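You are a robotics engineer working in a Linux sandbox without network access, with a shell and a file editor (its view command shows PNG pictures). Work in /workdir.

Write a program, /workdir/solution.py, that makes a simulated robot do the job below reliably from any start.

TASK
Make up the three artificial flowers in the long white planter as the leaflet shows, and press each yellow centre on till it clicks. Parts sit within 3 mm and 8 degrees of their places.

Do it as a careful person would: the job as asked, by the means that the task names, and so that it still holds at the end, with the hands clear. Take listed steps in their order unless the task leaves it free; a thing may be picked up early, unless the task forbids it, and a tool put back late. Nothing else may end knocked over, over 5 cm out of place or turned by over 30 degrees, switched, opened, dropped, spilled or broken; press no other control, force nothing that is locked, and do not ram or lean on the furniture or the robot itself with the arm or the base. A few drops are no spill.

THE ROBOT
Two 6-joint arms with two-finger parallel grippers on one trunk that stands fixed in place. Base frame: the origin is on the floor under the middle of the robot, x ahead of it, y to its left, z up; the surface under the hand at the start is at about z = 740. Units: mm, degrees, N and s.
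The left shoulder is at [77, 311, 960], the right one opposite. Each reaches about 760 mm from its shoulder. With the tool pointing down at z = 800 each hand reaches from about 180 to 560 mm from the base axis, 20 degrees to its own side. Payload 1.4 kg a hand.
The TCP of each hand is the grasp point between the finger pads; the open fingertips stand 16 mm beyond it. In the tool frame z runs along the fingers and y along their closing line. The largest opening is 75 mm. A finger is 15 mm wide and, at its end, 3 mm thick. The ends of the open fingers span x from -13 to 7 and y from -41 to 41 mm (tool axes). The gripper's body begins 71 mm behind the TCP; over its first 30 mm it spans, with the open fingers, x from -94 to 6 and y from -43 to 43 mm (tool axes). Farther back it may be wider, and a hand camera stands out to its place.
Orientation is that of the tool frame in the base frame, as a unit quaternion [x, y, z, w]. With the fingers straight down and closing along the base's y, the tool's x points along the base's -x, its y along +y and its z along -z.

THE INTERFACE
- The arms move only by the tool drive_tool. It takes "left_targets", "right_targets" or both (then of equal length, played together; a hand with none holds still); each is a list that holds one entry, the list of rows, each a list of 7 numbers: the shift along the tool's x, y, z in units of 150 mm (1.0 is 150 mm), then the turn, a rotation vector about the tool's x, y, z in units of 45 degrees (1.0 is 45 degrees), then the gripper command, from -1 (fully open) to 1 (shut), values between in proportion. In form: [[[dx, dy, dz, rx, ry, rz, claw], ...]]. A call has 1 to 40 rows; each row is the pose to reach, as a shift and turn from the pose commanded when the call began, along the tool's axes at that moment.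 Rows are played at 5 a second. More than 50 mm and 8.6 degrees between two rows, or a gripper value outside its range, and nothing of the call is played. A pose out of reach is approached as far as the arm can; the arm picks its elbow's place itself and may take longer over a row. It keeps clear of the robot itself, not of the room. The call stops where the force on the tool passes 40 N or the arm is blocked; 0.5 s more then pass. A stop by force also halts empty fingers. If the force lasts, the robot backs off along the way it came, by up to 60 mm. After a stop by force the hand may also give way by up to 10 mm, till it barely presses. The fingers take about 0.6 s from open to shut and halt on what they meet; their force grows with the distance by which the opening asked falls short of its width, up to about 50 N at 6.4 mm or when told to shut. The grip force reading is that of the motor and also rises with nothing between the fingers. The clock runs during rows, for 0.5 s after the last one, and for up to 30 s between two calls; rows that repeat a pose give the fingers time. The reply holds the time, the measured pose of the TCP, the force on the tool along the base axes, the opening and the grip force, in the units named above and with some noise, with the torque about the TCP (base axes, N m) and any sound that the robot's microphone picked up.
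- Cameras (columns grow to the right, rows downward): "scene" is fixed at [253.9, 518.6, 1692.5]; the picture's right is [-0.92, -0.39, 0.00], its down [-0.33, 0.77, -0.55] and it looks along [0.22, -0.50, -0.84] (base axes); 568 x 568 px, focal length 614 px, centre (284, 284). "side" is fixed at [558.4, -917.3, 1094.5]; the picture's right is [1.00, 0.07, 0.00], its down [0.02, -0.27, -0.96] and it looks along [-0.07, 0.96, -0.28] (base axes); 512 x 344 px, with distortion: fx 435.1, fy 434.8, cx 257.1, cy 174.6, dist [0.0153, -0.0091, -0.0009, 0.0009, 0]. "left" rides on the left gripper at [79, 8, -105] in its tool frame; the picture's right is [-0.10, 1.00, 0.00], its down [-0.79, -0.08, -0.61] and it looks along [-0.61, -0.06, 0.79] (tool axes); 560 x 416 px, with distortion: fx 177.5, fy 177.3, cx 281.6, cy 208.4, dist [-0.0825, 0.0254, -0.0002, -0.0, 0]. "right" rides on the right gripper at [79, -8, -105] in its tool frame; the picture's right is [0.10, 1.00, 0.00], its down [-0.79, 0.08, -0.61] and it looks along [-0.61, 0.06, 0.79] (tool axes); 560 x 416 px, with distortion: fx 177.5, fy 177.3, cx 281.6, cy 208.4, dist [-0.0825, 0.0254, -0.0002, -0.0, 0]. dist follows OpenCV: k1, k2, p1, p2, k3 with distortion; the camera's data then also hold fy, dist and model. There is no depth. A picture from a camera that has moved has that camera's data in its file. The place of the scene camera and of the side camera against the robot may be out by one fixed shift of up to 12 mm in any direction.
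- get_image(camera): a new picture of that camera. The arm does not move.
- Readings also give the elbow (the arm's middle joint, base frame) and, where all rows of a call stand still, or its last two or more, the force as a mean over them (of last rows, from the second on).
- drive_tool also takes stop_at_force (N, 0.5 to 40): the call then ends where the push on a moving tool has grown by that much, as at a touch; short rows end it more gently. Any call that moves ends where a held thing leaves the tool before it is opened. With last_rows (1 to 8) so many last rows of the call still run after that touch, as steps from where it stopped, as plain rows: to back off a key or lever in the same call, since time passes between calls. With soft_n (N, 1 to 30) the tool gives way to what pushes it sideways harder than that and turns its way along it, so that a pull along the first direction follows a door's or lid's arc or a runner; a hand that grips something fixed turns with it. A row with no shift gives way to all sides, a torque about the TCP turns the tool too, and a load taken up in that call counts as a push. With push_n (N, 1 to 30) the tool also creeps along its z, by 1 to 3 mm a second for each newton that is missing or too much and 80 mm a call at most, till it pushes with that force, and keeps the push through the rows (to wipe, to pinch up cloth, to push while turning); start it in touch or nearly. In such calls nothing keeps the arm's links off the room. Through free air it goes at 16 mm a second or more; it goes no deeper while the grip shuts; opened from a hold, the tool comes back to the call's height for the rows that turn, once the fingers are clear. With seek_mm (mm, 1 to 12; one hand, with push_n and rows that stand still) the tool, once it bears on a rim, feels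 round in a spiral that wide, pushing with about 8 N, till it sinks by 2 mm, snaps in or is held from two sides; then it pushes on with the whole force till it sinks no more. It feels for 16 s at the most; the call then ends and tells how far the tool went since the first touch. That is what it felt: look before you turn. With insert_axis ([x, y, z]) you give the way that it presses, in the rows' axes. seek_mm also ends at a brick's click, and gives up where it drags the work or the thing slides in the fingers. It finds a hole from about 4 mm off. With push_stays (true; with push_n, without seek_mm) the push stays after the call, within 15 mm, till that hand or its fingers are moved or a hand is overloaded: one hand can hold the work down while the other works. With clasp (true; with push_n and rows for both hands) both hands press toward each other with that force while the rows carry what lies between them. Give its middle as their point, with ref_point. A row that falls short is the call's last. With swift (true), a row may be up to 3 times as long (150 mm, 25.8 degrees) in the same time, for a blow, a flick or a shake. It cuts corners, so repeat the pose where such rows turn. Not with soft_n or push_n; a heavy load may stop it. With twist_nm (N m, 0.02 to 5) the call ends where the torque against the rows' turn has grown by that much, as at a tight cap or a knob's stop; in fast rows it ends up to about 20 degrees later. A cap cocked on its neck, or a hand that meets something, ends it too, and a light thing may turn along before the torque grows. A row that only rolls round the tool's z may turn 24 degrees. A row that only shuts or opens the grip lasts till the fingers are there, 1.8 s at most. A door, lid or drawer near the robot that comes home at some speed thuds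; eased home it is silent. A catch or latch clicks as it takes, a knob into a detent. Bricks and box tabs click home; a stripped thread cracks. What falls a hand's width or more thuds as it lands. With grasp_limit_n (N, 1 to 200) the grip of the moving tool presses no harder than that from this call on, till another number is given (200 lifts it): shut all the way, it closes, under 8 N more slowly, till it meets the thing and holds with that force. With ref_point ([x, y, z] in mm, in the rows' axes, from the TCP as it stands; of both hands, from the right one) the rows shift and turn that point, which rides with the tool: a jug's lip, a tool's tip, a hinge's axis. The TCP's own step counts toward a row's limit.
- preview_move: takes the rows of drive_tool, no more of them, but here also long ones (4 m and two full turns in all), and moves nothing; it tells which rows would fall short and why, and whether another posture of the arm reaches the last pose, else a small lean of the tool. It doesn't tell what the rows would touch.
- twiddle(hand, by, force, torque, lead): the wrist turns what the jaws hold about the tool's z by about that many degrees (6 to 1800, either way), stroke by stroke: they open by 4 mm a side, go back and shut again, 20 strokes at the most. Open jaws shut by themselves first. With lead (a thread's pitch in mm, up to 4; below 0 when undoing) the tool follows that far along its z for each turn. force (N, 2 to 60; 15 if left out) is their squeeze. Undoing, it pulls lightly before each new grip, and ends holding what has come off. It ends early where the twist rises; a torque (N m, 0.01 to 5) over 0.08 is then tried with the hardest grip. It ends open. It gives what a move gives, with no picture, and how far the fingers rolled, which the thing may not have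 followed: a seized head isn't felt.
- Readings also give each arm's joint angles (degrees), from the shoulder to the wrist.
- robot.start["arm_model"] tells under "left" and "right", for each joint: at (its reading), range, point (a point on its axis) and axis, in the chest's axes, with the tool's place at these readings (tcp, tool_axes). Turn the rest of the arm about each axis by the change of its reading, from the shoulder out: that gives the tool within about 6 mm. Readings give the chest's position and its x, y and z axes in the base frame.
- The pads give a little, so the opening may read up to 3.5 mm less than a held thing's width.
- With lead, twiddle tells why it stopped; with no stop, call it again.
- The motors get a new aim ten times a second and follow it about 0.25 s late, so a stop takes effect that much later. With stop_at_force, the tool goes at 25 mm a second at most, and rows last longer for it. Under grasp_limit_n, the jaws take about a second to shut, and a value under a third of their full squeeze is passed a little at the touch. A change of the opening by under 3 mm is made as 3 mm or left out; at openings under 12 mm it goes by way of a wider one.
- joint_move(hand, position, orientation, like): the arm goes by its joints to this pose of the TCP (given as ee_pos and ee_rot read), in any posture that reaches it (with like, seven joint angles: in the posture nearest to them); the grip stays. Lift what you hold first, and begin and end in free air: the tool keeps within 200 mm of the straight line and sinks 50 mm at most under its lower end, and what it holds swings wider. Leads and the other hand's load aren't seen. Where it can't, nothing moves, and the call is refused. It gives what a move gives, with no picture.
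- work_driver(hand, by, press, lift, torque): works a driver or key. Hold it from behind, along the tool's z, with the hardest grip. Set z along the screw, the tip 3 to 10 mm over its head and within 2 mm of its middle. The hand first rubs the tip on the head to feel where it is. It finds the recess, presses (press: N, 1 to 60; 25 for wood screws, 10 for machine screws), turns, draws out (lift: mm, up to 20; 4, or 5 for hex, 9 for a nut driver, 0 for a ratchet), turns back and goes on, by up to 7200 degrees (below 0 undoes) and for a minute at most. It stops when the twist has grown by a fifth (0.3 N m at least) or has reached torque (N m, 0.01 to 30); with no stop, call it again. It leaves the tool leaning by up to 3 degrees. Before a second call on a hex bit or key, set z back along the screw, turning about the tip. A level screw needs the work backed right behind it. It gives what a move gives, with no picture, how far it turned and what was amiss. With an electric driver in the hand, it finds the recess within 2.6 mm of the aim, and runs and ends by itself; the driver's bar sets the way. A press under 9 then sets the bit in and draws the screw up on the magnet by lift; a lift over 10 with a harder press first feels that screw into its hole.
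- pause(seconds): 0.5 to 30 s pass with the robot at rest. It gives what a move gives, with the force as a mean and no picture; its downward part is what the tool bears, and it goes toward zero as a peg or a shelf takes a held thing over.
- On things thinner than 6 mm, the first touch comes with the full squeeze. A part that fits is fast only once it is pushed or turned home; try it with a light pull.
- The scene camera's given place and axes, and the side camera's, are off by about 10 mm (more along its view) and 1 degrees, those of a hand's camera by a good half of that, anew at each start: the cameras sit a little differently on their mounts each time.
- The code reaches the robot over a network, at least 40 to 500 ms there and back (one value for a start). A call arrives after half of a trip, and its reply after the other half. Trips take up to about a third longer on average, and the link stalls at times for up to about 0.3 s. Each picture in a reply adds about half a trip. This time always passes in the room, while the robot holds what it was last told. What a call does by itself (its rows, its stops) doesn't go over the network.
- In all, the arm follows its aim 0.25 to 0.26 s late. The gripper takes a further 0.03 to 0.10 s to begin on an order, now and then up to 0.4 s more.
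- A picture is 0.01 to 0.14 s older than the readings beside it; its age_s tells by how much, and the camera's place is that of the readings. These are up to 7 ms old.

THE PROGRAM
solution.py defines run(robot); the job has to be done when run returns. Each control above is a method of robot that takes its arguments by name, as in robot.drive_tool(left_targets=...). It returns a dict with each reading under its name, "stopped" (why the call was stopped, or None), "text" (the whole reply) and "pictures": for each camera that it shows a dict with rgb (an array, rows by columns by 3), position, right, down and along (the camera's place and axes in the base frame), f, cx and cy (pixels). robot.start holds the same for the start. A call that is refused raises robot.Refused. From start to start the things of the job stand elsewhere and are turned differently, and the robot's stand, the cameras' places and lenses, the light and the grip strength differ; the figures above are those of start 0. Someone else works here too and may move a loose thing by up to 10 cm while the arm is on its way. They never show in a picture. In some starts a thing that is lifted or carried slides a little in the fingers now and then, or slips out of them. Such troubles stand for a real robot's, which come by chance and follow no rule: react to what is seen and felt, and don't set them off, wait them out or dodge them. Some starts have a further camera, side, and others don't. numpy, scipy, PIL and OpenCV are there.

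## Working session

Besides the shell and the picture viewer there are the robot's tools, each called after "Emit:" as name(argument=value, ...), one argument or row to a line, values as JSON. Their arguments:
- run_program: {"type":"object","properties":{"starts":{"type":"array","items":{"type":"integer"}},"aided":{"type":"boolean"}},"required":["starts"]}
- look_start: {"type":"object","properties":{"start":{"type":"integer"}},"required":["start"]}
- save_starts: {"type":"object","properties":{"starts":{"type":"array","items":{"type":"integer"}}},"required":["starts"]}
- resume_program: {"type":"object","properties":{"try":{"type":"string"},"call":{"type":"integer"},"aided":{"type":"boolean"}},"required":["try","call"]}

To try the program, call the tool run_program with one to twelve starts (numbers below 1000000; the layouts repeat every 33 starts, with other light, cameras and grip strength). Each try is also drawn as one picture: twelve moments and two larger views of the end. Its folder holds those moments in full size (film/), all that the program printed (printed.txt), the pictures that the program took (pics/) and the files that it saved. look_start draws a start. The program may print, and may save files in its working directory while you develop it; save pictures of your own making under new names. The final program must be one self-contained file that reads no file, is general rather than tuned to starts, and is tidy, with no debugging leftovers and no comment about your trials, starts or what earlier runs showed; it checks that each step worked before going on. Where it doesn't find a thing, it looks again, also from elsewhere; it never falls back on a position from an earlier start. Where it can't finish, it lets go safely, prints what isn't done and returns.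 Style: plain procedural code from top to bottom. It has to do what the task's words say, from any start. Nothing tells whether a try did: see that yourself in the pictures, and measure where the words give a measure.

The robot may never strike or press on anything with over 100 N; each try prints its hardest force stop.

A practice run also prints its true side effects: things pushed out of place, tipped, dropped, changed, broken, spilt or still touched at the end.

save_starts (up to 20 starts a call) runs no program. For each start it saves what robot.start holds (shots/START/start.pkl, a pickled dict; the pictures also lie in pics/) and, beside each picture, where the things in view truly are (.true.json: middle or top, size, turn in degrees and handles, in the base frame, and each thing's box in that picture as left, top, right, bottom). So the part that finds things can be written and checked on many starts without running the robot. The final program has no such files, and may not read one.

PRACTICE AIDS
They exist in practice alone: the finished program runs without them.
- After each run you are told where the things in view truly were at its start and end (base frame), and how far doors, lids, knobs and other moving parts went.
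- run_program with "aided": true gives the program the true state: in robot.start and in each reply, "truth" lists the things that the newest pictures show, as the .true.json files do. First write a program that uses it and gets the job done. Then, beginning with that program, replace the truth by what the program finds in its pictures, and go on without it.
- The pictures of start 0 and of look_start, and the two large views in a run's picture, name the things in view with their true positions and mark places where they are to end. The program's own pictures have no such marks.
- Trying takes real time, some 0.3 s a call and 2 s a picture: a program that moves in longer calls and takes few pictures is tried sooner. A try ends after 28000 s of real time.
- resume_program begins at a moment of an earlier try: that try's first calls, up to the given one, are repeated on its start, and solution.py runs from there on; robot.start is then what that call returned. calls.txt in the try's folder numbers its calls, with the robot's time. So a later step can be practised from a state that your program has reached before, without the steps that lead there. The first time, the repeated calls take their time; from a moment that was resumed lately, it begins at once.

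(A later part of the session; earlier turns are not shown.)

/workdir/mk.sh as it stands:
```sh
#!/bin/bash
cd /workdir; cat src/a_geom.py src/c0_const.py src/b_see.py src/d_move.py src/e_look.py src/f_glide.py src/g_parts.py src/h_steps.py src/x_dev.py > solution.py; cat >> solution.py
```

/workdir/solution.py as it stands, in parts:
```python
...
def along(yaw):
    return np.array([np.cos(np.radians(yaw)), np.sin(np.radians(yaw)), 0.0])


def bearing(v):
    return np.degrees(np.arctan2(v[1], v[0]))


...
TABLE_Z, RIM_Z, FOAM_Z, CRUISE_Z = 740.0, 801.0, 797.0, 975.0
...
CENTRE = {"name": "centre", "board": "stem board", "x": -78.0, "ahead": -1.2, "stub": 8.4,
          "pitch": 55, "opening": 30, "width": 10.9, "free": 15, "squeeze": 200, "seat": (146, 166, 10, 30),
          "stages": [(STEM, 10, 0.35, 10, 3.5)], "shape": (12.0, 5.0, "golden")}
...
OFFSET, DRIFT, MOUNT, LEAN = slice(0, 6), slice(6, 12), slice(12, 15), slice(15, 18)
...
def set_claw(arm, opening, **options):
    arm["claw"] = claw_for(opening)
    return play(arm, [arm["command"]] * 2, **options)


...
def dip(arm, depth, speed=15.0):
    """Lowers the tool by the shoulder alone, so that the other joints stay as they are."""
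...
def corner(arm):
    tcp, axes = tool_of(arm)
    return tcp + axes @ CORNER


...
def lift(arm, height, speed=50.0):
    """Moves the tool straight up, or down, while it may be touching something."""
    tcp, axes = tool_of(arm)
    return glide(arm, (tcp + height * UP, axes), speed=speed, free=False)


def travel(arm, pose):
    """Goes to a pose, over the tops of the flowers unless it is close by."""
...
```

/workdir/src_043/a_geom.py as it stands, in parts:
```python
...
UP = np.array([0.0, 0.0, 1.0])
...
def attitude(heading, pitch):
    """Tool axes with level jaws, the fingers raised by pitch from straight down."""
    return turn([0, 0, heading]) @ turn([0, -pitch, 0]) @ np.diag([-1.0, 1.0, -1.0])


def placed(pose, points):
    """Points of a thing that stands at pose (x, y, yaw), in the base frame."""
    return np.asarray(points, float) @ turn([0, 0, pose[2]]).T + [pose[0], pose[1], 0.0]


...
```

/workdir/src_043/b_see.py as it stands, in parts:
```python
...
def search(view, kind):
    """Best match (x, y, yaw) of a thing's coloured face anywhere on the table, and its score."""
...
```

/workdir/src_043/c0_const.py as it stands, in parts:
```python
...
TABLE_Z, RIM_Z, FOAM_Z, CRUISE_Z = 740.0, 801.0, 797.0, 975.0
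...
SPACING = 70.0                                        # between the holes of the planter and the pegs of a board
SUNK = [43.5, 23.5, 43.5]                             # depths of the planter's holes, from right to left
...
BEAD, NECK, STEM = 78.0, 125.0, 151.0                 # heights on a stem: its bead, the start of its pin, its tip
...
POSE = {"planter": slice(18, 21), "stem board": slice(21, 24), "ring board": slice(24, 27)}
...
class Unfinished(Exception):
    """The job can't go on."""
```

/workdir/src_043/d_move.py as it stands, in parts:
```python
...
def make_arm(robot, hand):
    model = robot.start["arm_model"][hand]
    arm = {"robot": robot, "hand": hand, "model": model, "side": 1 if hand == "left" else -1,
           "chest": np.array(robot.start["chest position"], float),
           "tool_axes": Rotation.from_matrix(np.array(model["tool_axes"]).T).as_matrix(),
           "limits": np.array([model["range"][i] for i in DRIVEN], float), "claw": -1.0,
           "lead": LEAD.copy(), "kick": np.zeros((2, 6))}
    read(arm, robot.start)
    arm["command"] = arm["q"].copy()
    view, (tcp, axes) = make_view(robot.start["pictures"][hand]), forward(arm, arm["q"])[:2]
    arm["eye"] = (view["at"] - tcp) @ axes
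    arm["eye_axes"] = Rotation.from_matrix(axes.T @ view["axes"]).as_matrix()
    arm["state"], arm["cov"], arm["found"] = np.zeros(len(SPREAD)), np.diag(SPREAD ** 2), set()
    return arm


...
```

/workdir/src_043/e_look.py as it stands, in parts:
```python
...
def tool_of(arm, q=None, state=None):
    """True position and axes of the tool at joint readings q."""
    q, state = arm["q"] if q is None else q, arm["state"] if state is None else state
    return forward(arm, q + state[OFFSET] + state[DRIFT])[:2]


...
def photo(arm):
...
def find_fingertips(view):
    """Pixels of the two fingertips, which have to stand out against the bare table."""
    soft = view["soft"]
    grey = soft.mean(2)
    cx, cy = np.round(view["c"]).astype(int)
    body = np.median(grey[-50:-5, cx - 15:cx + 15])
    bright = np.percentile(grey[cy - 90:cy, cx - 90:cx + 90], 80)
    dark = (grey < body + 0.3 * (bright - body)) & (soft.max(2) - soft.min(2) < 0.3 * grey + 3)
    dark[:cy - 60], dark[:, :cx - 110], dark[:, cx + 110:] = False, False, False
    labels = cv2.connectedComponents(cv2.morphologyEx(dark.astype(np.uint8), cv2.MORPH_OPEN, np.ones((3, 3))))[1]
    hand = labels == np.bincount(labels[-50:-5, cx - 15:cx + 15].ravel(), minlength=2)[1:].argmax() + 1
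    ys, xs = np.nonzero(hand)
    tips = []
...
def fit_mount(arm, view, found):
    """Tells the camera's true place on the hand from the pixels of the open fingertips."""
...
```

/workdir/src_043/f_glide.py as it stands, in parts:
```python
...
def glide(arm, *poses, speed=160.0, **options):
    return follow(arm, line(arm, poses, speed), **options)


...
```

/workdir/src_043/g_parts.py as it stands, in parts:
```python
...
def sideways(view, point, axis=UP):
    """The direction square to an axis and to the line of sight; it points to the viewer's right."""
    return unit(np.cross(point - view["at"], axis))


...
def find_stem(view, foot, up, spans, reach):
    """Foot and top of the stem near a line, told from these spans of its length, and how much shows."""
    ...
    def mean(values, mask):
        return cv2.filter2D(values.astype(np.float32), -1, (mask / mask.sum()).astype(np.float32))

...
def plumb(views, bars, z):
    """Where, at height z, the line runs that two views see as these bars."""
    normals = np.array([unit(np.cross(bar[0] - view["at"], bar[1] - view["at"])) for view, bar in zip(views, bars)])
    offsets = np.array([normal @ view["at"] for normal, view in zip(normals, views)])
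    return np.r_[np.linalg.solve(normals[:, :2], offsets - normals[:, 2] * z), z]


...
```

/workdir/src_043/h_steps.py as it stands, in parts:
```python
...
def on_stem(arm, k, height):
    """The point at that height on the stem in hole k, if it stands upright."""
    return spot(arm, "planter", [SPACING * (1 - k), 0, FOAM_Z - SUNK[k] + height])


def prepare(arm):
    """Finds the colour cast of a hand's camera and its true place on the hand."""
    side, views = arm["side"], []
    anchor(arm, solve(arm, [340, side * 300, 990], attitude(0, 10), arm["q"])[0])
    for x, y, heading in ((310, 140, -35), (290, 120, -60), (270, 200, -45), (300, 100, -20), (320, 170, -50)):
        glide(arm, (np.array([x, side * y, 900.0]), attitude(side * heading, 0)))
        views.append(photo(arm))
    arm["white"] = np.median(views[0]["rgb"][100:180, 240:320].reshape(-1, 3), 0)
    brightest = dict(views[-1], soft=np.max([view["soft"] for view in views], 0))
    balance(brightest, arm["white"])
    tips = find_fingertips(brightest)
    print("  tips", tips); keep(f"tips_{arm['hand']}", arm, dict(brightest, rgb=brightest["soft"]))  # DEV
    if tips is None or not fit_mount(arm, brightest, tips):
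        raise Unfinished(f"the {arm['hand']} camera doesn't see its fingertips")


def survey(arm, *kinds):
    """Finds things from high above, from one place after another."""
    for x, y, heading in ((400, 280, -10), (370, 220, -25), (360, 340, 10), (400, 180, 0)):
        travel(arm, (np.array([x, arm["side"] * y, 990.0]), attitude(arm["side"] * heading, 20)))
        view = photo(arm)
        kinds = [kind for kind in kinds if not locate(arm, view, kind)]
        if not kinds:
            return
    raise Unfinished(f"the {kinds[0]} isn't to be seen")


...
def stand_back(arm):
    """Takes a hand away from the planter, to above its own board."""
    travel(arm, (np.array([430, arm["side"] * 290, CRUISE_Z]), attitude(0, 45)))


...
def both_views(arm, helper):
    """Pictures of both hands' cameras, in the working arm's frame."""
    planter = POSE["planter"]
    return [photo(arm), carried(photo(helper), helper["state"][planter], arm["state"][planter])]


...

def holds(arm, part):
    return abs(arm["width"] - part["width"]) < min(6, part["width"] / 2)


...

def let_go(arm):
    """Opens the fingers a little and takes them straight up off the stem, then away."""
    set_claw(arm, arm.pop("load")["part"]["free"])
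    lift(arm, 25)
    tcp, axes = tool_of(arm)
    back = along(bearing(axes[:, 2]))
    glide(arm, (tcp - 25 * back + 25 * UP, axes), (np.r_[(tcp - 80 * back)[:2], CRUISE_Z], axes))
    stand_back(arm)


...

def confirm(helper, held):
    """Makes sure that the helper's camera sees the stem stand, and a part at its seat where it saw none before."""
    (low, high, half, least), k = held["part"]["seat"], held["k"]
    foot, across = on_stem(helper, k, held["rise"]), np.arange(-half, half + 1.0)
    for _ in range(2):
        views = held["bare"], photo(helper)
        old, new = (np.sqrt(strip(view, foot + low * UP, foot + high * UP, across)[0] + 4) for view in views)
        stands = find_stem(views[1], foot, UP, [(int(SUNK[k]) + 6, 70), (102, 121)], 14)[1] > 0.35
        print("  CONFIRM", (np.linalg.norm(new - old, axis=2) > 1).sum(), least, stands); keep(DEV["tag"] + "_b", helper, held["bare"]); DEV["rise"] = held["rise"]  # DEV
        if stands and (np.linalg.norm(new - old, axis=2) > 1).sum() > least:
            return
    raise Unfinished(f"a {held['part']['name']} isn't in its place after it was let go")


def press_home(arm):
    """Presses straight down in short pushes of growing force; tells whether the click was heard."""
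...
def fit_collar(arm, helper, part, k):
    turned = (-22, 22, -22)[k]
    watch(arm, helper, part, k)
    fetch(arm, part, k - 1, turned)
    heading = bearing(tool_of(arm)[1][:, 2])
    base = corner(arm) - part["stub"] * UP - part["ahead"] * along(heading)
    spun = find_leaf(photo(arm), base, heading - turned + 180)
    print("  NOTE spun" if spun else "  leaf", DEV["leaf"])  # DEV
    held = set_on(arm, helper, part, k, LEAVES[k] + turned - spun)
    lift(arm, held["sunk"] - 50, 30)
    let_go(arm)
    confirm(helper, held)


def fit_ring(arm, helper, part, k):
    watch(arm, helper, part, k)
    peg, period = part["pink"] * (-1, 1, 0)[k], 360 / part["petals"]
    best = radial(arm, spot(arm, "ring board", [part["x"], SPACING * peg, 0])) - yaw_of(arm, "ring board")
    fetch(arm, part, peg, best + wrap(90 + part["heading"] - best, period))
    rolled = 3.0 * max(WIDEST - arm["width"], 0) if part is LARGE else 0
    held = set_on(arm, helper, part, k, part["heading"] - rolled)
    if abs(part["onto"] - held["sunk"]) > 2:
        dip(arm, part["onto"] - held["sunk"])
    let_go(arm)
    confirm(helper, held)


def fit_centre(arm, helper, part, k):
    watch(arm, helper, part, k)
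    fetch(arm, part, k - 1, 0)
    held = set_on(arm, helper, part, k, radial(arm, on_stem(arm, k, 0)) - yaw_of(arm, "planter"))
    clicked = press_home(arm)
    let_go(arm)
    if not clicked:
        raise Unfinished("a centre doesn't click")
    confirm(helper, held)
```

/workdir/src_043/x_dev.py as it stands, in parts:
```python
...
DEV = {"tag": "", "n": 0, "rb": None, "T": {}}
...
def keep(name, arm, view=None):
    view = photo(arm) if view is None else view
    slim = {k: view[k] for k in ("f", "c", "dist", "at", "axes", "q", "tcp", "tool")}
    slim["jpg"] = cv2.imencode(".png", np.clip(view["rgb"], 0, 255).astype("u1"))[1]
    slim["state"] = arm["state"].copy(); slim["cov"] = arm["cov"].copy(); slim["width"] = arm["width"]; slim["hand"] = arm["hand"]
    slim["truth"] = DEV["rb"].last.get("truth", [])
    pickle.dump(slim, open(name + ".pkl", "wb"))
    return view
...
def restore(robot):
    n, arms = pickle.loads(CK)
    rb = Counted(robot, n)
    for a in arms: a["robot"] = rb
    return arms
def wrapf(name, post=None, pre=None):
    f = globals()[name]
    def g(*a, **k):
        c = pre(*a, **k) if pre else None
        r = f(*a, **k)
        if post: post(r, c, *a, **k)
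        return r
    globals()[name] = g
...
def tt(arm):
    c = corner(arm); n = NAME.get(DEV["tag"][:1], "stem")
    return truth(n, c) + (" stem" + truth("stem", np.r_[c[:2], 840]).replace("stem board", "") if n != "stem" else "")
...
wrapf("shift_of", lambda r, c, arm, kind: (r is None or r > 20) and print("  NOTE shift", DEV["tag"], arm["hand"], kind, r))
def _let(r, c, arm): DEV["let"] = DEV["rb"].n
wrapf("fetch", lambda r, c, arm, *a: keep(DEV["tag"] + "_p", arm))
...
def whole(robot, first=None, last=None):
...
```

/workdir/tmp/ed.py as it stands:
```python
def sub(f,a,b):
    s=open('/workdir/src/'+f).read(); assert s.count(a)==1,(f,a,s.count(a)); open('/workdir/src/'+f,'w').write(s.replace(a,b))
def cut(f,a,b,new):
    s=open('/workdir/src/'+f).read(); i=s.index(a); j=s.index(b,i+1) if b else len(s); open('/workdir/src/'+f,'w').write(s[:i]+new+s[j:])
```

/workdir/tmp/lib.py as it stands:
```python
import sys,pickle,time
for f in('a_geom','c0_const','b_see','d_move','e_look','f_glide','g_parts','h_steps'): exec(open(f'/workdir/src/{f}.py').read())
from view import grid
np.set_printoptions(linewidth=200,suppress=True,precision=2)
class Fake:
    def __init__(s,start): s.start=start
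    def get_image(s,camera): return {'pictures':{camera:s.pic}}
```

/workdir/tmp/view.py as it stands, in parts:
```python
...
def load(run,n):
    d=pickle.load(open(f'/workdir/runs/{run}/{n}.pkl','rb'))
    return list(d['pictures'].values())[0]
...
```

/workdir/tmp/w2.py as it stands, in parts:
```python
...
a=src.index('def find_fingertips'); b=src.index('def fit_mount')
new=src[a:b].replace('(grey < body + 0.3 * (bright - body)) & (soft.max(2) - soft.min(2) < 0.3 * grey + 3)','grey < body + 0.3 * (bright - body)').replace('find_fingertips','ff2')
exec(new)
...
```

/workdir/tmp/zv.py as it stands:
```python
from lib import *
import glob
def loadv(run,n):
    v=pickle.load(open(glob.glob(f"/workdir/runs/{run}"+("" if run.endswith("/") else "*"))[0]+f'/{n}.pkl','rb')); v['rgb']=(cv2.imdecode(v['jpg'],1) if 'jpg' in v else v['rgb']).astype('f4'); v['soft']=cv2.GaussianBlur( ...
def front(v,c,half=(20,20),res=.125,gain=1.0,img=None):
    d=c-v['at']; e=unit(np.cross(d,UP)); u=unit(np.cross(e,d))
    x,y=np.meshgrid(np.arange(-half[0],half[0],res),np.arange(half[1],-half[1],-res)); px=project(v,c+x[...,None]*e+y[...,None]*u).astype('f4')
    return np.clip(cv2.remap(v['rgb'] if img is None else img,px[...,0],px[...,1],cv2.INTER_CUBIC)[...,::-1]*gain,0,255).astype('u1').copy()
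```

```bash
cd /workdir && awk '/^===== S1/,/^END S1/' runs/044_start181/out.txt | tail -7 | cut -c1-220; grep -hE "^END (s1|C1|L1|S1|Y1)" runs/03[5-9]*/out.txt runs/04*/out.txt | sed -E 's/END (..) t [0-9.]+ st\(([^)]*)\).*/\1 \2/' | awk '{print $1,$5}' | sort | uniq -c; python - <<'E'
import pickle
d=pickle.load(open('/workdir/runs/044_start181/Y1_y.pkl','rb'))
for t in d['truth']:
    if 'stem' in t['name'] or 'centre' in t['name']: print(t)
E
```

```text
  dip 25.2 [ -1.    0.2 -25.4] (553 -60 920 y98 t2) stem(553 -60 849 y59 t1)
  THREAD S1 8.628126973571966 sights 10
  dip -2.1 [-0.   0.3  0.5] (553 -60 920 y98 t2) stem(553 -60 850 y59 t1)
  claw 52 52.4 (553 -60 920 y98 t2) stem(553 -60 850 y59 t1) -> (557 -65 917 y98 t3) stem(556 -62 850 y59 t2)
  lift 25.0 [ 1.1  0.1 22.6] w 52.4 (557 -65 917 y98 t3) stem(556 -62 850 y59 t2)
  CONFIRM 402 50 True
END S1 t 899.2 st(2 -2 1 t2) co(2 -2 0 y0 t2) la(3 -4 0 y-3 t3) sm(3 -5 0 y-1 t3) P(554 -60 y-81)
     66 C1 t0
     55 L1 t0
     50 S1 t0
      1 S1 t2
      1 S1 t3
     43 Y1 t0
      2 Y1 t2
      1 Y1 t3
     65 s1 t0
      1 s1 t2
      2 s1 t3
{'name': 'flower stem', 'centre': [544.0, 9.0, 829.0], 'size': [12.0, 12.0, 151.0], 'yaw': 53.0, 'tilt': 0, 'foot_top_z': [754.0, 905.0]}
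{'name': 'flower stem', 'centre': [555.0, -63.0, 850.0], 'size': [12.0, 12.0, 151.0], 'yaw': 59.0, 'tilt': 2, 'foot_top_z': [774.0, 925.0]}
{'name': 'flower stem', 'centre': [564.0, -129.0, 829.0], 'size': [12.0, 12.0, 151.0], 'yaw': 65.0, 'tilt': 0, 'foot_top_z': [754.0, 905.0]}
{'name': 'flower centre', 'centre': [544.0, 9.0, 906.0], 'size': [12.0, 12.0, 17.0], 'yaw': 57.0, 'tilt': 0, 'foot_top_z': [897.0, 914.0]}
{'name': 'flower centre', 'centre': [557.0, -66.0, 926.0], 'size': [12.0, 12.0, 17.0], 'yaw': 53.0, 'tilt': 2, 'foot_top_z': [917.0, 935.0]}
{'name': 'flower centre', 'centre': [564.0, -129.0, 906.0], 'size': [12.0, 12.0, 17.0], 'yaw': 49.0, 'tilt': 0, 'foot_top_z': [897.0, 914.0]}
```

```bash
cd /workdir && grep -HE "^END (s.|C.|L.|S.|Y.) t [0-9.]+ st\([^)]*t[1-9]\)" runs/03*/out.txt runs/04*/out.txt | sed 's/runs.//; s/.out.txt//' | cut -c1-140; echo; grep -h -A3 -E "claw (52|64.4) .* -> .*t[2-9]\)$" runs/03[5-9]*/out.txt runs/04*/out.txt | grep claw | cut -c1-150
```

```text
030_start9:END S1 t 685.9 st(-1 -3 1 t3) co(0 -3 0 y1 t3) la(-2 -6 0 y5 t3) sm(-1 -7 0 y-2 t3) P(520 -57 y-92)
030_start9:END Y1 t 885.3 st(-1 -3 1 t3) co(-1 -4 0 y1 t3) la(-1 -6 0 y5 t4) sm(-1 -7 0 y-2 t4) ce(-1 -7 0 t3) P(520 -57 y-92)
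036_start146:END Y1 t 909.2 st(0 -3 1 t3) co(0 -3 0 y1 t3) la(-1 -5 0 y-11 t3) sm(1 -6 0 y-17 t3) ce(1 -6 0 t3) P(544 -54 y-91)
038_start146:END S1 t 765.0 st(1 -3 1 t3) co(1 -3 0 y0 t3) la(0 -6 0 y0 t3) sm(1 -7 0 y1 t3) P(543 -54 y-91)
038_start150:END s1 t 179.4 st(3 -2 1 t3) P(540 -60 y-81)
038_start153:END L0 t 416.4 st(0 -1 1 t1) co(-1 -1 0 y1 t1) la(-2 -1 0 y0 t2) P(523 -65 y-88)
039_start146:END Y1 t 969.6 st(1 -2 1 t2) co(2 -3 0 y2 t2) la(2 -4 0 y0 t2) sm(3 -4 0 y-20 t2) ce(3 -4 0 t2) P(544 -54 y-91)
040_start136:END s1 t 132.8 st(2 -3 1 t3) P(531 -31 y-93)
044_start181:END s1 t 156.0 st(0 -2 1 t2) P(553 -60 y-81)
044_start181:END S1 t 899.2 st(2 -2 1 t2) co(2 -2 0 y0 t2) la(3 -4 0 y-3 t3) sm(3 -5 0 y-1 t3) P(554 -60 y-81)
044_start181:END Y1 t 1120.9 st(1 -3 1 t2) co(1 -3 0 y0 t2) la(2 -5 0 y-3 t3) sm(3 -6 0 y-1 t3) ce(3 -6 0 t2) P(554 -60 y-81)

  claw 52 52.3 (542 -54 920 y149 t2) stem(543 -54 849 y42 t1) -> (544 -61 917 y150 t3) stem(544 -57 850 y42 t3)
  claw 52 52.4 (553 -60 920 y98 t2) stem(553 -60 850 y59 t1) -> (557 -65 917 y98 t3) stem(556 -62 850 y59 t2)
```

```bash
cd /workdir/tmp && cat > w3.py <<'E'
from zv import *
import os,re
def ons(st,k,h): return placed(st[POSE['planter']],[SPACING*(1-k),0,FOAM_Z-SUNK[k]+h])
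R={0:[],1:[],2:[]}
for d in sorted(glob.glob('/workdir/runs/03[6-9]_*')+glob.glob('/workdir/runs/04*')):
  for k in (0,1,2):
    fs=sorted(glob.glob(d+f'/Y{k}_a*.pkl'),key=lambda f:int(re.search(r'_a(\d+)',f)[1]))
    if not fs: continue
    n=os.path.basename(fs[-1])[:-4]; run=os.path.basename(d)+'/'
    vs=[loadv(run,n),loadv(run,n.replace('_a','_w'))]; st=vs[0]['state']
    spans=[(int(SUNK[k])+6,70),(102,121)]
    stems,sc=zip(*[find_stem(v,ons(st,k,3),UP,spans,14) for v in vs])
    z=ons(st,k,0)[2]
    lean=(plumb(vs,stems,z+STEM)-plumb(vs,stems,z))[:2]
    side=[(s[1]-s[0])@sideways(v,s[1]) for v,s in zip(vs,stems)]
    T=[t for t in vs[0]['truth'] if t['name']=='flower stem']; t=min(T,key=lambda t:np.linalg.norm(t['centre'][:2]-ons(st,k,0)[:2]))
    R[k].append([*lean,*side,*sc,t['tilt']])
    if np.linalg.norm(lean)>2.5 or t['tilt']>0: print(run,k,lean,np.array(side),np.array(sc),t['tilt'])
for k in R:
    a=np.array(R[k]); a=a[a[:,-1]==0]; print(k,len(a),a.mean(0),a.std(0))
E
python w3.py
```

```text
036_start134/ 0 [-2.99  2.05] [ 0.85 -3.6 ] [0.88 1.01] 0
036_start134/ 1 [-3.46  1.03] [ 1.49 -3.28] [0.86 1.  ] 0
036_start134/ 2 [-3.54  0.18] [ 1.96 -2.77] [0.75 0.97] 0
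036_start137/ 0 [-3.42  4.14] [-0.81 -4.68] [0.96 0.95] 0
036_start137/ 1 [-3.64  3.  ] [-0.18 -4.47] [0.79 0.95] 0
036_start137/ 2 [-3.93  0.58] [ 1.76 -3.87] [0.95 0.92] 0
036_start141/ 0 [-2.83  2.41] [ 0.28 -3.69] [0.94 0.95] 0
036_start141/ 1 [-3.25  1.66] [ 0.75 -3.63] [0.93 0.95] 0
036_start141/ 2 [-3.61  0.14] [ 1.94 -3.09] [0.92 0.92] 0
036_start143/ 0 [-3.37  3.77] [-0.17 -4.59] [0.93 0.92] 0
036_start143/ 1 [-3.76  3.09] [ 0.17 -4.67] [0.86 0.95] 0
036_start143/ 2 [-4.5   0.83] [ 2.21 -4.46] [0.92 0.87] 0
036_start144/ 0 [-3.36  1.95] [ 0.75 -3.86] [0.96 0.95] 0
036_start144/ 1 [-3.93  1.3 ] [ 1.31 -4.12] [0.9  0.96] 0
036_start144/ 2 [-4.06 -0.05] [ 2.24 -3.67] [0.94 0.93] 0
036_start146/ 0 [-3.33  2.41] [ 0.71 -4.09] [0.94 0.93] 0
036_start146/ 1 [-3.83  1.7 ] [ 1.23 -4.16] [0.8  0.96] 0
036_start146/ 2 [-3.6  -0.24] [ 2.34 -2.98] [0.89 0.93] 0
036_start147/ 0 [-2.76  2.33] [ 0.13 -3.59] [0.95 0.94] 0
036_start147/ 1 [-3.72  1.56] [ 0.96 -3.96] [0.92 0.94] 0
036_start147/ 2 [-3.65  0.21] [ 1.78 -3.15] [0.88 0.92] 0
036_start150/ 0 [-3.52  3.11] [ 0.08 -4.39] [0.95 0.93] 0
038_start146/ 0 [-3.21  2.39] [ 0.63 -3.98] [0.91 0.93] 0
038_start146/ 2 [-3.97 -0.31] [ 2.59 -3.25] [0.9  0.93] 0
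038_start150/ 0 [-3.25  4.46] [-1.07 -4.6 ] [0.94 0.93] 1
038_start150/ 1 [-3.49  1.89] [ 0.62 -3.94] [0.73 0.97] 0
038_start150/ 2 [-4.01 -0.57] [ 2.76 -3.56] [0.92 0.95] 0
038_start153/ 0 [-2.6   3.02] [-0.29 -3.72] [0.86 0.96] 0
038_start154/ 0 [-3.37  2.29] [ 0.67 -4.07] [0.93 0.95] 0
038_start154/ 1 [-3.81  1.79] [ 0.95 -4.2 ] [0.89 0.97] 0
038_start154/ 2 [-3.91  0.25] [ 1.99 -3.5 ] [0.9  0.96] 0
038_start158/ 0 [-3.16  3.01] [ 0.05 -4.23] [0.95 0.91] 0
038_start161/ 0 [-2.19  2.39] [-0.14 -3.22] [0.88 0.94] 0
038_start161/ 1 [-3.32  1.64] [ 0.77 -3.62] [0.88 0.97] 0
038_start161/ 2 [-3.69  0.77] [ 1.38 -3.33] [0.71 0.94] 0
039_start136/ 0 [-3.24  2.18] [ 0.63 -3.9 ] [0.88 0.97] 0
039_start136/ 1 [-3.62  1.45] [ 1.02 -3.85] [0.87 0.99] 0
039_start136/ 2 [-3.48  0.19] [ 1.71 -3.04] [0.88 0.91] 0
039_start146/ 0 [-3.48  2.28] [ 0.88 -4.16] [0.93 0.93] 0
039_start146/ 1 [-3.1   1.88] [ 0.53 -3.62] [0.91 0.97] 0
039_start146/ 2 [-3.92  0.07] [ 2.25 -3.43] [0.91 0.94] 0
039_start153/ 0 [-2.81  2.74] [ 0.03 -3.78] [0.89 0.96] 0
039_start153/ 2 [-3.6   0.13] [ 2.03 -3.23] [0.78 0.92] 0
039_start155/ 0 [-3.36  1.53] [ 1.18 -3.66] [0.91 0.96] 0
039_start155/ 1 [-3.8  1.3] [ 1.32 -3.91] [0.89 0.97] 0
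039_start155/ 2 [-3.62  0.66] [ 1.42 -3.41] [0.88 0.93] 0
039_start157/ 0 [-1.77  2.33] [-0.45 -2.72] [0.95 0.95] 0
039_start157/ 1 [-3.47  1.12] [ 1.27 -3.55] [0.87 0.98] 0
039_start157/ 2 [-3.58 -0.06] [ 2.08 -3.03] [0.9  0.95] 0
039_start158/ 0 [-3.24  2.85] [ 0.29 -4.22] [0.92 0.92] 0
039_start158/ 1 [-4.13  1.48] [ 1.49 -4.34] [0.9  0.95] 0
039_start158/ 2 [-3.69  0.31] [ 1.88 -3.37] [0.94 0.93] 0
039_start162/ 0 [-2.65  3.05] [-0.38 -4.02] [0.93 0.97] 0
039_start162/ 1 [-4.58  1.19] [ 1.88 -4.15] [0.94 0.97] 0
039_start162/ 2 [-3.86  1.37] [ 0.87 -3.77] [0.88 0.96] 0
039_start163/ 0 [-1.95  2.21] [-0.34 -2.95] [0.91 0.95] 0
039_start163/ 1 [-3.34  1.26] [ 0.91 -3.05] [0.98 0.98] 0
039_start163/ 2 [-3.35  0.99] [ 0.77 -2.83] [0.62 0.96] 0
039_start164/ 0 [-2.34  3.29] [-0.86 -3.8 ] [0.94 0.96] 0
039_start164/ 1 [-3.22  2.11] [ 0.2  -3.84] [0.93 0.97] 0
039_start164/ 2 [-3.83  1.18] [ 1.06 -3.82] [0.87 0.94] 0
040_start136/ 0 [-3.17  2.19] [ 0.56 -3.85] [0.9  0.94] 0
040_start136/ 1 [-3.63  1.44] [ 1.04 -3.83] [0.84 0.97] 0
040_start136/ 2 [-3.36  0.38] [ 1.5  -3.04] [0.87 0.92] 0
040_start146/ 0 [-3.65  2.42] [ 0.92 -4.37] [0.94 0.93] 0
040_start146/ 1 [-3.99  1.23] [ 1.6  -4.08] [0.87 0.95] 0
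040_start146/ 2 [-4.08 -0.25] [ 2.65 -3.39] [0.91 0.93] 0
040_start153/ 0 [-2.84  2.73] [ 0.03 -3.79] [0.87 0.95] 0
040_start153/ 1 [-2.9   3.07] [-0.48 -4.02] [0.65 0.97] 0
040_start153/ 2 [-3.65  0.65] [ 1.66 -3.52] [0.8  0.94] 0
040_start160/ 0 [-3.95  3.49] [-0.   -4.85] [0.94 0.91] 0
040_start160/ 1 [-4.   2.4] [ 0.46 -4.55] [0.82 0.96] 0
040_start160/ 2 [-3.97  0.24] [ 2.03 -3.84] [0.93 0.9 ] 0
040_start165/ 0 [-3.33  3.56] [-0.25 -4.49] [0.93 0.96] 0
040_start165/ 1 [-3.89  2.31] [ 0.66 -4.5 ] [0.71 0.99] 0
040_start165/ 2 [-4.    0.35] [ 2.06 -3.77] [0.93 0.92] 0
040_start166/ 0 [-3.35  2.34] [ 0.5  -4.08] [0.91 0.94] 0
040_start166/ 1 [-3.96  1.67] [ 1.03 -4.24] [0.88 0.98] 0
040_start166/ 2 [-3.88  0.75] [ 1.42 -3.67] [0.88 0.97] 0
040_start168/ 0 [-3.76  2.88] [ 0.38 -4.59] [0.91 0.93] 0
040_start168/ 1 [-3.82  2.35] [ 0.4  -4.44] [0.88 0.96] 0
040_start168/ 2 [-4.49  0.63] [ 2.02 -4.38] [0.83 0.95] 0
041_start168/ 0 [-3.88  3.61] [-0.02 -4.99] [0.94 0.9 ] 0
041_start168/ 1 [-4.54  2.13] [ 1.04 -5.01] [0.86 0.96] 0
041_start168/ 2 [-4.13  0.41] [ 1.99 -3.95] [0.93 0.91] 0
041_start170/ 0 [-2.99  3.17] [-0.26 -3.93] [0.95 0.94] 0
041_start170/ 1 [-3.46  1.95] [ 0.6  -3.93] [0.83 0.98] 0
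041_start170/ 2 [-3.75  0.22] [ 2.   -3.58] [0.95 0.91] 0
041_start171/ 0 [-2.89  2.75] [-0.08 -3.87] [0.92 0.95] 0
041_start171/ 1 [-3.43  1.7 ] [ 0.68 -3.82] [0.83 0.96] 0
041_start171/ 2 [-3.68  0.6 ] [ 1.51 -3.49] [0.88 0.93] 0
041_start173/ 0 [-2.92  2.89] [ 0.15 -3.92] [0.9  0.95] 0
041_start173/ 1 [-3.34  2.05] [ 0.76 -3.9 ] [0.72 0.96] 0
041_start173/ 2 [-3.63  0.6 ] [ 1.83 -3.5 ] [0.92 0.93] 0
041_start174/ 0 [-2.66  2.87] [-0.1  -3.79] [0.94 0.97] 0
041_start174/ 1 [-3.16  1.76] [ 0.68 -3.61] [0.87 0.97] 0
041_start174/ 2 [-3.13  0.52] [ 1.39 -2.89] [0.9  0.95] 0
041_start175/ 0 [-2.81  2.51] [ 0.09 -3.76] [0.9  0.89] 0
041_start175/ 1 [-3.77  1.52] [ 1.11 -3.9 ] [0.92 0.92] 0
041_start175/ 2 [-3.75  0.95] [ 1.26 -3.55] [0.84 0.92] 0
041_start176/ 0 [-3.2   2.84] [ 0.29 -4.06] [0.95 0.91] 0
041_start176/ 1 [-3.99  2.37] [ 0.79 -4.6 ] [0.82 0.95] 0
041_start176/ 2 [-4.46  0.56] [ 2.29 -4.33] [0.95 0.87] 0
041_start177/ 0 [-4.17  2.04] [ 1.41 -4.64] [0.96 0.93] 0
041_start177/ 1 [-4.53  1.77] [ 1.49 -4.86] [0.9  0.95] 0
041_start177/ 2 [-4.84  0.48] [ 2.4 -4.6] [0.95 0.91] 0
041_start178/ 0 [-2.66  2.93] [-0.18 -3.73] [0.89 0.95] 0
041_start178/ 1 [-3.43  1.77] [ 0.83 -3.86] [0.72 0.97] 0
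041_start178/ 2 [-3.77  0.13] [ 2.17 -3.36] [0.88 0.96] 0
041_start179/ 0 [-3.    1.94] [ 0.68 -3.56] [0.94 0.95] 0
041_start179/ 1 [-4.36  0.28] [ 2.57 -3.88] [0.94 0.96] 0
041_start179/ 2 [-3.47  0.34] [ 1.64 -3.15] [0.94 0.95] 0
044_start180/ 0 [-3.16  1.97] [ 0.76 -3.72] [0.92 0.96] 0
044_start180/ 1 [-4.11  0.31] [ 2.41 -3.58] [0.88 0.95] 0
044_start180/ 2 [-3.68  0.14] [ 1.96 -3.15] [0.91 0.93] 0
044_start181/ 0 [-3.45  2.84] [ 0.43 -4.24] [0.93 0.93] 0
044_start181/ 1 [-0.34 -3.78] [3.07 1.18] [0.74 0.97] 3
044_start181/ 2 [-4.1  -0.09] [ 2.6  -3.78] [0.95 0.92] 0
044_start182/ 0 [-3.4   2.68] [ 0.46 -4.11] [0.95 0.92] 0
044_start182/ 1 [-3.42  1.58] [ 0.94 -3.76] [0.83 0.96] 0
044_start182/ 2 [-3.51 -0.07] [ 2.13 -3.25] [0.95 0.92] 0
044_start183/ 0 [-3.42  3.08] [ 0.02 -4.27] [0.93 0.93] 0
044_start183/ 1 [-3.71  1.78] [ 0.82 -4.09] [0.75 0.95] 0
044_start183/ 2 [-3.99  0.17] [ 2.12 -3.8 ] [0.93 0.92] 0
044_start184/ 0 [-3.47  3.18] [-0.01 -4.5 ] [0.95 0.93] 0
044_start184/ 1 [-3.78  2.49] [ 0.34 -4.48] [0.89 0.97] 0
044_start184/ 2 [-4.05  0.44] [ 1.9  -3.83] [0.92 0.92] 0
044_start185/ 0 [-2.09  2.54] [-0.49 -3.18] [0.88 0.98] 0
044_start185/ 1 [-3.88  0.36] [ 2.05 -3.32] [0.93 0.98] 0
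044_start185/ 2 [-3.3   0.33] [ 1.47 -2.85] [0.84 0.96] 0
044_start186/ 0 [-3.5   2.33] [ 0.83 -4.19] [0.95 0.93] 0
044_start186/ 1 [-3.36  1.93] [ 0.7  -3.87] [0.84 0.97] 0
044_start186/ 2 [-4.02  0.68] [ 1.86 -3.87] [0.94 0.92] 0
044_start187/ 0 [-3.23  2.09] [ 0.89 -3.84] [0.94 0.95] 0
044_start187/ 1 [-3.54  1.69] [ 1.06 -3.92] [0.85 0.97] 0
044_start187/ 2 [-3.62  0.79] [ 1.53 -3.55] [0.92 0.95] 0
044_start188/ 0 [-3.46  1.61] [ 1.26 -3.79] [0.89 0.95] 0
044_start188/ 1 [-3.57  1.21] [ 1.27 -3.67] [0.85 0.98] 0
044_start188/ 2 [-3.61  0.2 ] [ 1.85 -3.16] [0.86 0.92] 0
044_start189/ 0 [-3.51  3.85] [-0.26 -4.67] [0.91 0.93] 0
044_start189/ 1 [-3.88  2.86] [ 0.36 -4.66] [0.65 0.94] 0
044_start189/ 2 [-4.02  0.45] [ 2.14 -3.91] [0.94 0.9 ] 0
044_start190/ 0 [-2.96  2.19] [ 0.53 -3.67] [0.95 0.94] 0
044_start190/ 1 [-4.05  0.28] [ 2.43 -3.61] [0.93 0.94] 0
044_start190/ 2 [-3.18  0.12] [ 1.72 -2.79] [0.96 0.92] 0
0 50 [-3.12  2.66  0.25 -3.99  0.92  0.94  0.  ] [0.49 0.57 0.52 0.45 0.03 0.02 0.  ]
1 45 [-3.71  1.7   0.98 -4.01  0.85  0.96  0.  ] [0.38 0.67 0.62 0.42 0.08 0.01 0.  ]
2 48 [-3.8   0.36  1.88 -3.49  0.89  0.93  0.  ] [0.34 0.38 0.43 0.43 0.07 0.02 0.  ]
```

```bash
cd /workdir/tmp && cat ed.py && python - <<'E'
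from ed import *
sub('e_look','''    soft = view["soft"]
    grey = soft.mean(2)
''','''    grey = view["soft"].mean(2)
''')
sub('e_look','''(grey < body + 0.3 * (bright - body)) & (soft.max(2) - soft.min(2) < 0.3 * grey + 3)''','''grey < body + 0.3 * (bright - body)''')
cut('h_steps','''    for x, y, heading in ((310, 140, -35)''','''def survey(''','''    for x, y, heading in ((310, 140, -35), (290, 120, -60), (270, 200, -45), (300, 100, -20), (320, 170, -50),
                          (280, 170, -15), (330, 110, -40), (260, 140, -55)):
        glide(arm, (np.array([x, side * y, 900.0]), attitude(side * heading, 0)))
        views.append(photo(arm))
        brightest = dict(views[-1], soft=np.max([view["soft"] for view in views], 0))
        tips = find_fingertips(brightest) if len(views) > 4 else None
        if len(views) > 4: print("  NOTE" if len(views) > 5 else "", "tips", tips); keep(f"tips_{arm['hand']}", arm, dict(brightest, rgb=brightest["soft"]))  # DEV
        if tips is not None and fit_mount(arm, brightest, tips):
            arm["white"] = np.median(views[0]["rgb"][100:180, 240:320].reshape(-1, 3), 0)
            return
    raise Unfinished(f"the {arm['hand']} camera doesn't see its fingertips")


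''')
E
grep -n "def prepare" -A20 ../src/h_steps.py
```

```text
def sub(f,a,b):
    s=open('/workdir/src/'+f).read(); assert s.count(a)==1,(f,a,s.count(a)); open('/workdir/src/'+f,'w').write(s.replace(a,b))
def cut(f,a,b,new):
    s=open('/workdir/src/'+f).read(); i=s.index(a); j=s.index(b,i+1) if b else len(s); open('/workdir/src/'+f,'w').write(s[:i]+new+s[j:])
18:def prepare(arm):
19-    """Finds the colour cast of a hand's camera and its true place on the hand."""
20-    side, views = arm["side"], []
21-    anchor(arm, solve(arm, [340, side * 300, 990], attitude(0, 10), arm["q"])[0])
22-    for x, y, heading in ((310, 140, -35), (290, 120, -60), (270, 200, -45), (300, 100, -20), (320, 170, -50)):
23-        glide(arm, (np.array([x, side * y, 900.0]), attitude(side * heading, 0)))
24-        views.append(photo(arm))
25-    arm["white"] = np.median(views[0]["rgb"][100:180, 240:320].reshape(-1, 3), 0)
26-    brightest = dict(views[-1], soft=np.max([view["soft"] for view in views], 0))
27-    balance(brightest, arm["white"])
28-    tips = find_fingertips(brightest)
29-    print("  tips", tips); keep(f"tips_{arm['hand']}", arm, dict(brightest, rgb=brightest["soft"]))  # DEV
30-    if tips is None or not fit_mount(arm, brightest, tips):
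31-        raise Unfinished(f"the {arm['hand']} camera doesn't see its fingertips")
32-
33-
34-def survey(arm, *kinds):
35-    """Finds things from high above, from one place after another."""
36-    for x, y, heading in ((400, 280, -10), (370, 220, -25), (360, 340, 10), (400, 180, 0)):
37-        travel(arm, (np.array([x, arm["side"] * y, 990.0]), attitude(arm["side"] * heading, 20)))
38-        view = photo(arm)Traceback (most recent call last):
  File "<stdin>", line 2, in <module>
  File "/workdir/tmp/ed.py", line 2, in sub
    s=open('/workdir/src/'+f).read(); assert s.count(a)==1,(f,a,s.count(a)); open('/workdir/src/'+f,'w').write(s.replace(a,b))
      ~~~~^^^^^^^^^^^^^^^^^^^
FileNotFoundError: [Errno 2] No such file or directory: '/workdir/src/e_look'
```

```bash
cd /workdir/tmp && python - <<'E'
from ed import *
sub('e_look.py','''    soft = view["soft"]
    grey = soft.mean(2)
''','''    grey = view["soft"].mean(2)
''')
sub('e_look.py','''(grey < body + 0.3 * (bright - body)) & (soft.max(2) - soft.min(2) < 0.3 * grey + 3)''','''grey < body + 0.3 * (bright - body)''')
cut('h_steps.py','''    for x, y, heading in ((310, 140, -35)''','''def survey(''','''    for x, y, heading in ((310, 140, -35), (290, 120, -60), (270, 200, -45), (300, 100, -20), (320, 170, -50),
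                          (280, 170, -15), (330, 110, -40), (260, 140, -55)):
        glide(arm, (np.array([x, side * y, 900.0]), attitude(side * heading, 0)))
        views.append(photo(arm))
        brightest = dict(views[-1], soft=np.max([view["soft"] for view in views], 0))
        tips = find_fingertips(brightest) if len(views) > 4 else None
        if len(views) > 4: print("  NOTE" if len(views) > 5 else "", "tips", tips); keep(f"tips_{arm['hand']}", arm, dict(brightest, rgb=brightest["soft"]))  # DEV
        if tips is not None and fit_mount(arm, brightest, tips):
            arm["white"] = np.median(views[0]["rgb"][100:180, 240:320].reshape(-1, 3), 0)
            return
    raise Unfinished(f"the {arm['hand']} camera doesn't see its fingertips")


''')
sub('h_steps.py','''def holds(arm, part):''','''def sight_lean(arm, helper, k):
    """How far the tip of stem k seems to stand beside its foot."""
    views, spans = both_views(arm, helper), [(int(SUNK[k]) + 6, 70), (102, 121)]
    stems = [find_stem(view, on_stem(arm, k, 3), UP, spans, 14)[0] for view in views]
    return plumb(views, stems, FOAM_Z + STEM) - plumb(views, stems, FOAM_Z) - STEM * UP


def holds(arm, part):''')
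cut('h_steps.py','def let_go(arm):','def confirm(','''def let_go(arm, part):
    """Opens the fingers a little and takes them straight up off the part."""
    arm.pop("load", None)
    set_claw(arm, part["free"])
    lift(arm, 25)


def withdraw(arm):
    """Takes the fingers back and up from what they have let go of."""
    tcp, axes = tool_of(arm)
    back = along(bearing(axes[:, 2]))
    glide(arm, (tcp - 25 * back + 25 * UP, axes), (np.r_[(tcp - 80 * back)[:2], CRUISE_Z], axes))
    stand_back(arm)


def leave_upright(arm, helper, k, upright):
    """Lets go of flower k, held by its centre, where it leans no more than an upright one; tells whether it stays."""
    for attempt in range(3):
        for _ in range(4):
            lean, (tcp, axes) = sight_lean(arm, helper, k) - upright, tool_of(arm)
            if not 2.2 < np.linalg.norm(lean) < 12:
                break
            glide(arm, (tcp - lean, axes), speed=15, free=False)
        else:
            tcp, axes = tool_of(arm)
        let_go(arm, CENTRE)
        lean = sight_lean(arm, helper, k) - upright
        if attempt == 2 or not 3.5 < np.linalg.norm(lean) < 12:
            return np.linalg.norm(lean) <= 3.5
        set_claw(arm, 20)
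        glide(arm, (tcp + lean + 15 * UP, axes), (tcp + lean, axes), speed=25, free=False)
        set_claw(arm, 0)


def put_back(arm):
    """Returns what a hand still holds to where it came from, and lets go of it there."""
    if "load" in arm:
        tcp, axes = arm["load"]["from"]
        lift(arm, 35)
        travel(arm, (tcp + 35 * UP, axes))
        glide(arm, (tcp, axes), speed=25, free=False)
        let_go(arm, arm["load"]["part"])
        withdraw(arm)


''')
sub('h_steps.py','''    lift(arm, held["sunk"] - 50, 30)
    let_go(arm)
''','''    lift(arm, held["sunk"] - 50, 30)
    let_go(arm, part)
    withdraw(arm)
''')
sub('h_steps.py','''        dip(arm, part["onto"] - held["sunk"])
    let_go(arm)
''','''        dip(arm, part["onto"] - held["sunk"])
    let_go(arm, part)
    withdraw(arm)
''')
cut('h_steps.py','''    clicked = press_home(arm)''','',  '''    clicked, upright = press_home(arm), True
    if k == 1 and clicked:
        upright = leave_upright(arm, helper, k, np.mean(arm["leans"], 0))
    else:
        let_go(arm, part)
        arm["leans"].append(sight_lean(arm, helper, k))
    withdraw(arm)
    if not clicked:
        raise Unfinished("a centre doesn't click")
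    if not upright:
        raise Unfinished("the middle flower doesn't stay upright")
    confirm(helper, held)
''')
sub('d_move.py','''"kick": np.zeros((2, 6))}''','''"kick": np.zeros((2, 6)), "leans": []}''')
sub('x_dev.py','''def _let(''','''wrapf("sight_lean", lambda r, c, arm, helper, k: print("  LEAN", DEV["tag"], r[:2], (r - np.mean(arm["leans"], 0))[:2] if k == 1 else "", "w", arm["width"], corner(arm), tt(arm).replace(" stem", " st")))
def _let(''')
sub('x_dev.py','''    for a in arms: a["robot"] = rb
''','''    for a in arms: a["robot"] = rb; a.setdefault("leans", [])
''')
E
cd ..; grep CHECKPOINT runs/044_start181/out.txt | grep -E "Y.|end"; ./mk.sh <<'E'
def run(robot): whole(robot, first="Y0")
E
./ck.sh 044_start181 Y0; tail -c 300 solution.py | head -c 100; python -m py_compile solution.py
```

```text
CHECKPOINT Y0 call 638 t 899.2
CHECKPOINT Y2 call 693 t 978.8
CHECKPOINT Y1 call 744 t 1050.7
CHECKPOINT end call 796 t 1127.8
\x98S\xb7\xe2\xc5\x80\xd2?\ro\x17P\xe6\xc6\xee?s\xa1\x9cc\xf2!\xdb?\x94t\x94bh\x91\x8f\x94(\x8c\nrin
```

Emit:
resume_program(
  try="044_start181",
  call=638,
  aided=true,
)

```text
start 181: the program ran to its end; ended at 1140 s after 174 calls; force stops 0; side effects: none; picture: runs/045_start181/film.png
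truly, at the start (base frame, mm): flower planter middle [553.0, -60.0, 770.0], turned -81.0 degrees; flower stem middle [647.0, 339.0, 819.0], turned 92.0 degrees; leaf collar middle [577.0, 337.0, 772.0], turned 2.0 degrees; large petal ring middle [567.0, -315.0, 756.0], turned 91.0 degrees; small petal ring middle [484.0, -388.0, 757.0], turned 91.0 degrees; flower stem middle [649.0, 269.0, 819.0], turned 92.0 degrees; leaf collar middle [579.0, 267.0, 772.0], turned 2.0 degrees; large petal ring middle [569.0, -385.0, 756.0], turned 91.0 degrees; small petal ring middle [481.0, -248.0, 757.0], turned 91.0 degrees; flower stem middle [651.0, 199.0, 819.0], turned 92.0 degrees; leaf collar middle [581.0, 197.0, 772.0], turned 2.0 degrees; large petal ring middle [566.0, -245.0, 756.0], turned 91.0 degrees; small petal ring middle [482.0, -318.0, 757.0], turned 91.0 degrees; flower centre middle [509.0, 336.0, 770.0], turned 92.0 degrees; flower centre middle [511.0, 266.0, 770.0], turned 92.0 degrees; flower centre middle [513.0, 196.0, 770.0], turned 92.0 degrees
truly, at the end (base frame, mm): flower planter middle [554.0, -60.0, 770.0], turned -81.0 degrees; flower stem middle [543.0, 8.0, 829.0], turned 53.0 degrees; leaf collar middle [543.0, 9.0, 839.0], turned 10.0 degrees; large petal ring middle [543.0, 9.0, 887.0], turned 125.0 degrees; small petal ring middle [564.0, -129.0, 897.0], turned 158.0 degrees; flower stem middle [554.0, -60.0, 849.0], turned 59.0 degrees; leaf collar middle [554.0, -60.0, 859.0], turned -46.0 degrees; large petal ring middle [554.0, -60.0, 907.0], turned 122.0 degrees; small petal ring middle [554.0, -60.0, 917.0], turned 98.0 degrees; flower stem middle [564.0, -129.0, 829.0], turned 65.0 degrees; leaf collar middle [564.0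, -129.0, 839.0], turned 10.0 degrees; large petal ring middle [563.0, -129.0, 887.0], turned 125.0 degrees; small petal ring middle [543.0, 8.0, 897.0], turned 158.0 degrees; flower centre middle [543.0, 8.0, 906.0], turned 56.0 degrees; flower centre middle [554.0, -60.0, 926.0], turned 53.0 degrees; flower centre middle [564.0, -129.0, 906.0], turned 49.0 degrees
```

```bash
cd /workdir; grep -E "LEAN|PRESS|END|claw 15|UNF" runs/045_start181/out.txt | cut -c1-170
```

```text
  PRESS True (567 -132 906 y49 t1) stem(566 -130 830 y65 t1) (554 -60 770 y-81 t0)
  claw 15 14.8 (567 -132 906 y49 t1) stem(566 -130 830 y65 t1) -> (564 -129 906 y49 t0) stem(564 -129 829 y65 t0)
  LEAN Y0 [-2.8  3.1]  w 14.8 [ 561.5 -138.3  943.7] (564 -129 906 y49 t0) st(564 -129 829 y65 t0)
END Y0 t 982.6 st(-1 0 0 t0) co(-1 0 0 y1 t0) la(-2 0 0 y0 t0) sm(-1 0 0 y-1 t0) ce(-1 0 0 t0) P(554 -60 y-81)
  PRESS True (542 10 906 y56 t2) stem(543 9 830 y53 t1) (554 -60 770 y-81 t0)
  claw 15 14.6 (542 10 906 y56 t2) stem(543 9 830 y53 t1) -> (543 9 906 y56 t0) stem(543 9 829 y53 t0)
  LEAN Y2 [-4.1 -0.1]  w 14.6 [537.6   2.7 935. ] (543 9 906 y56 t0) st(543 9 829 y53 t0)
END Y2 t 1054.4 st(0 0 0 t0) co(0 0 0 y1 t0) la(0 0 0 y0 t0) sm(0 0 0 y-1 t0) ce(0 0 0 t0) P(554 -60 y-81)
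  PRESS True (557 -65 926 y53 t1) stem(556 -63 850 y59 t3) (554 -60 770 y-81 t0)
  LEAN Y1 [ 0.4 -3.8] [ 3.9 -5.3] w 11.0 [550.6 -70.  933.8] (557 -65 926 y53 t1) st(556 -63 850 y59 t3)
  LEAN Y1 [-0.9 -0.7] [ 2.6 -2.2] w 11.0 [549.7 -67.  934. ] (556 -63 926 y53 t1) st(555 -62 850 y59 t1)
  LEAN Y1 [-0.7 -0.3] [ 2.7 -1.8] w 11.0 [549.8 -66.8 934. ] (557 -63 926 y53 t1) st(555 -62 849 y59 t1)
  LEAN Y1 [-1.1  0. ] [ 2.4 -1.5] w 11.0 [549.5 -66.7 933.9] (556 -62 926 y53 t1) st(555 -61 849 y59 t1)
  claw 15 14.9 (556 -62 926 y53 t1) stem(555 -61 849 y59 t1) -> (554 -60 926 y53 t0) stem(554 -60 849 y59 t0)
  LEAN Y1 [-3.8  2. ] [-0.4  0.5] w 14.9 [549.  -66.  954.6] (554 -60 926 y53 t0) st(554 -60 849 y59 t0)
END Y1 t 1133.5 st(0 0 0 t0) co(0 0 0 y0 t0) la(0 0 0 y-3 t0) sm(0 0 0 y-1 t0) ce(0 0 0 t0) P(554 -60 y-81)
```

```bash
cd /workdir/tmp && python - <<'E'
from ed import *
cut('h_steps.py','''    for attempt in range(3):
        for _ in range(4):
            lean, (tcp''','''        let_go(arm, CENTRE)''','''    for attempt in range(3):
        goal, axes = tool_of(arm)
        for _ in range(4):
            lean = sight_lean(arm, helper, k) - upright
            if DEV.pop("skip", 0): break  # DEV
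            if not 2.2 < np.linalg.norm(lean) < 12:
                break
            goal = goal - lean
            glide(arm, (goal, axes), speed=15, free=False)
        tcp = tool_of(arm)[0]
''')
E
cd ..; grep CHECKPOINT runs/045_start181/out.txt | grep -E "Y.|end"; wc -l runs/045_start181/calls.txt; ./mk.sh <<'E'
def run(robot): DEV["skip"]=1; whole(robot, first="Y1")
E
./ck.sh 045_start181 Y1;  python -m py_compile solution.py
```

```text
CHECKPOINT Y0 call 638 t None
CHECKPOINT Y2 call 695 t 982.6
CHECKPOINT Y1 call 750 t 1054.4
CHECKPOINT end call 812 t 1140.4
812 runs/045_start181/calls.txt
```

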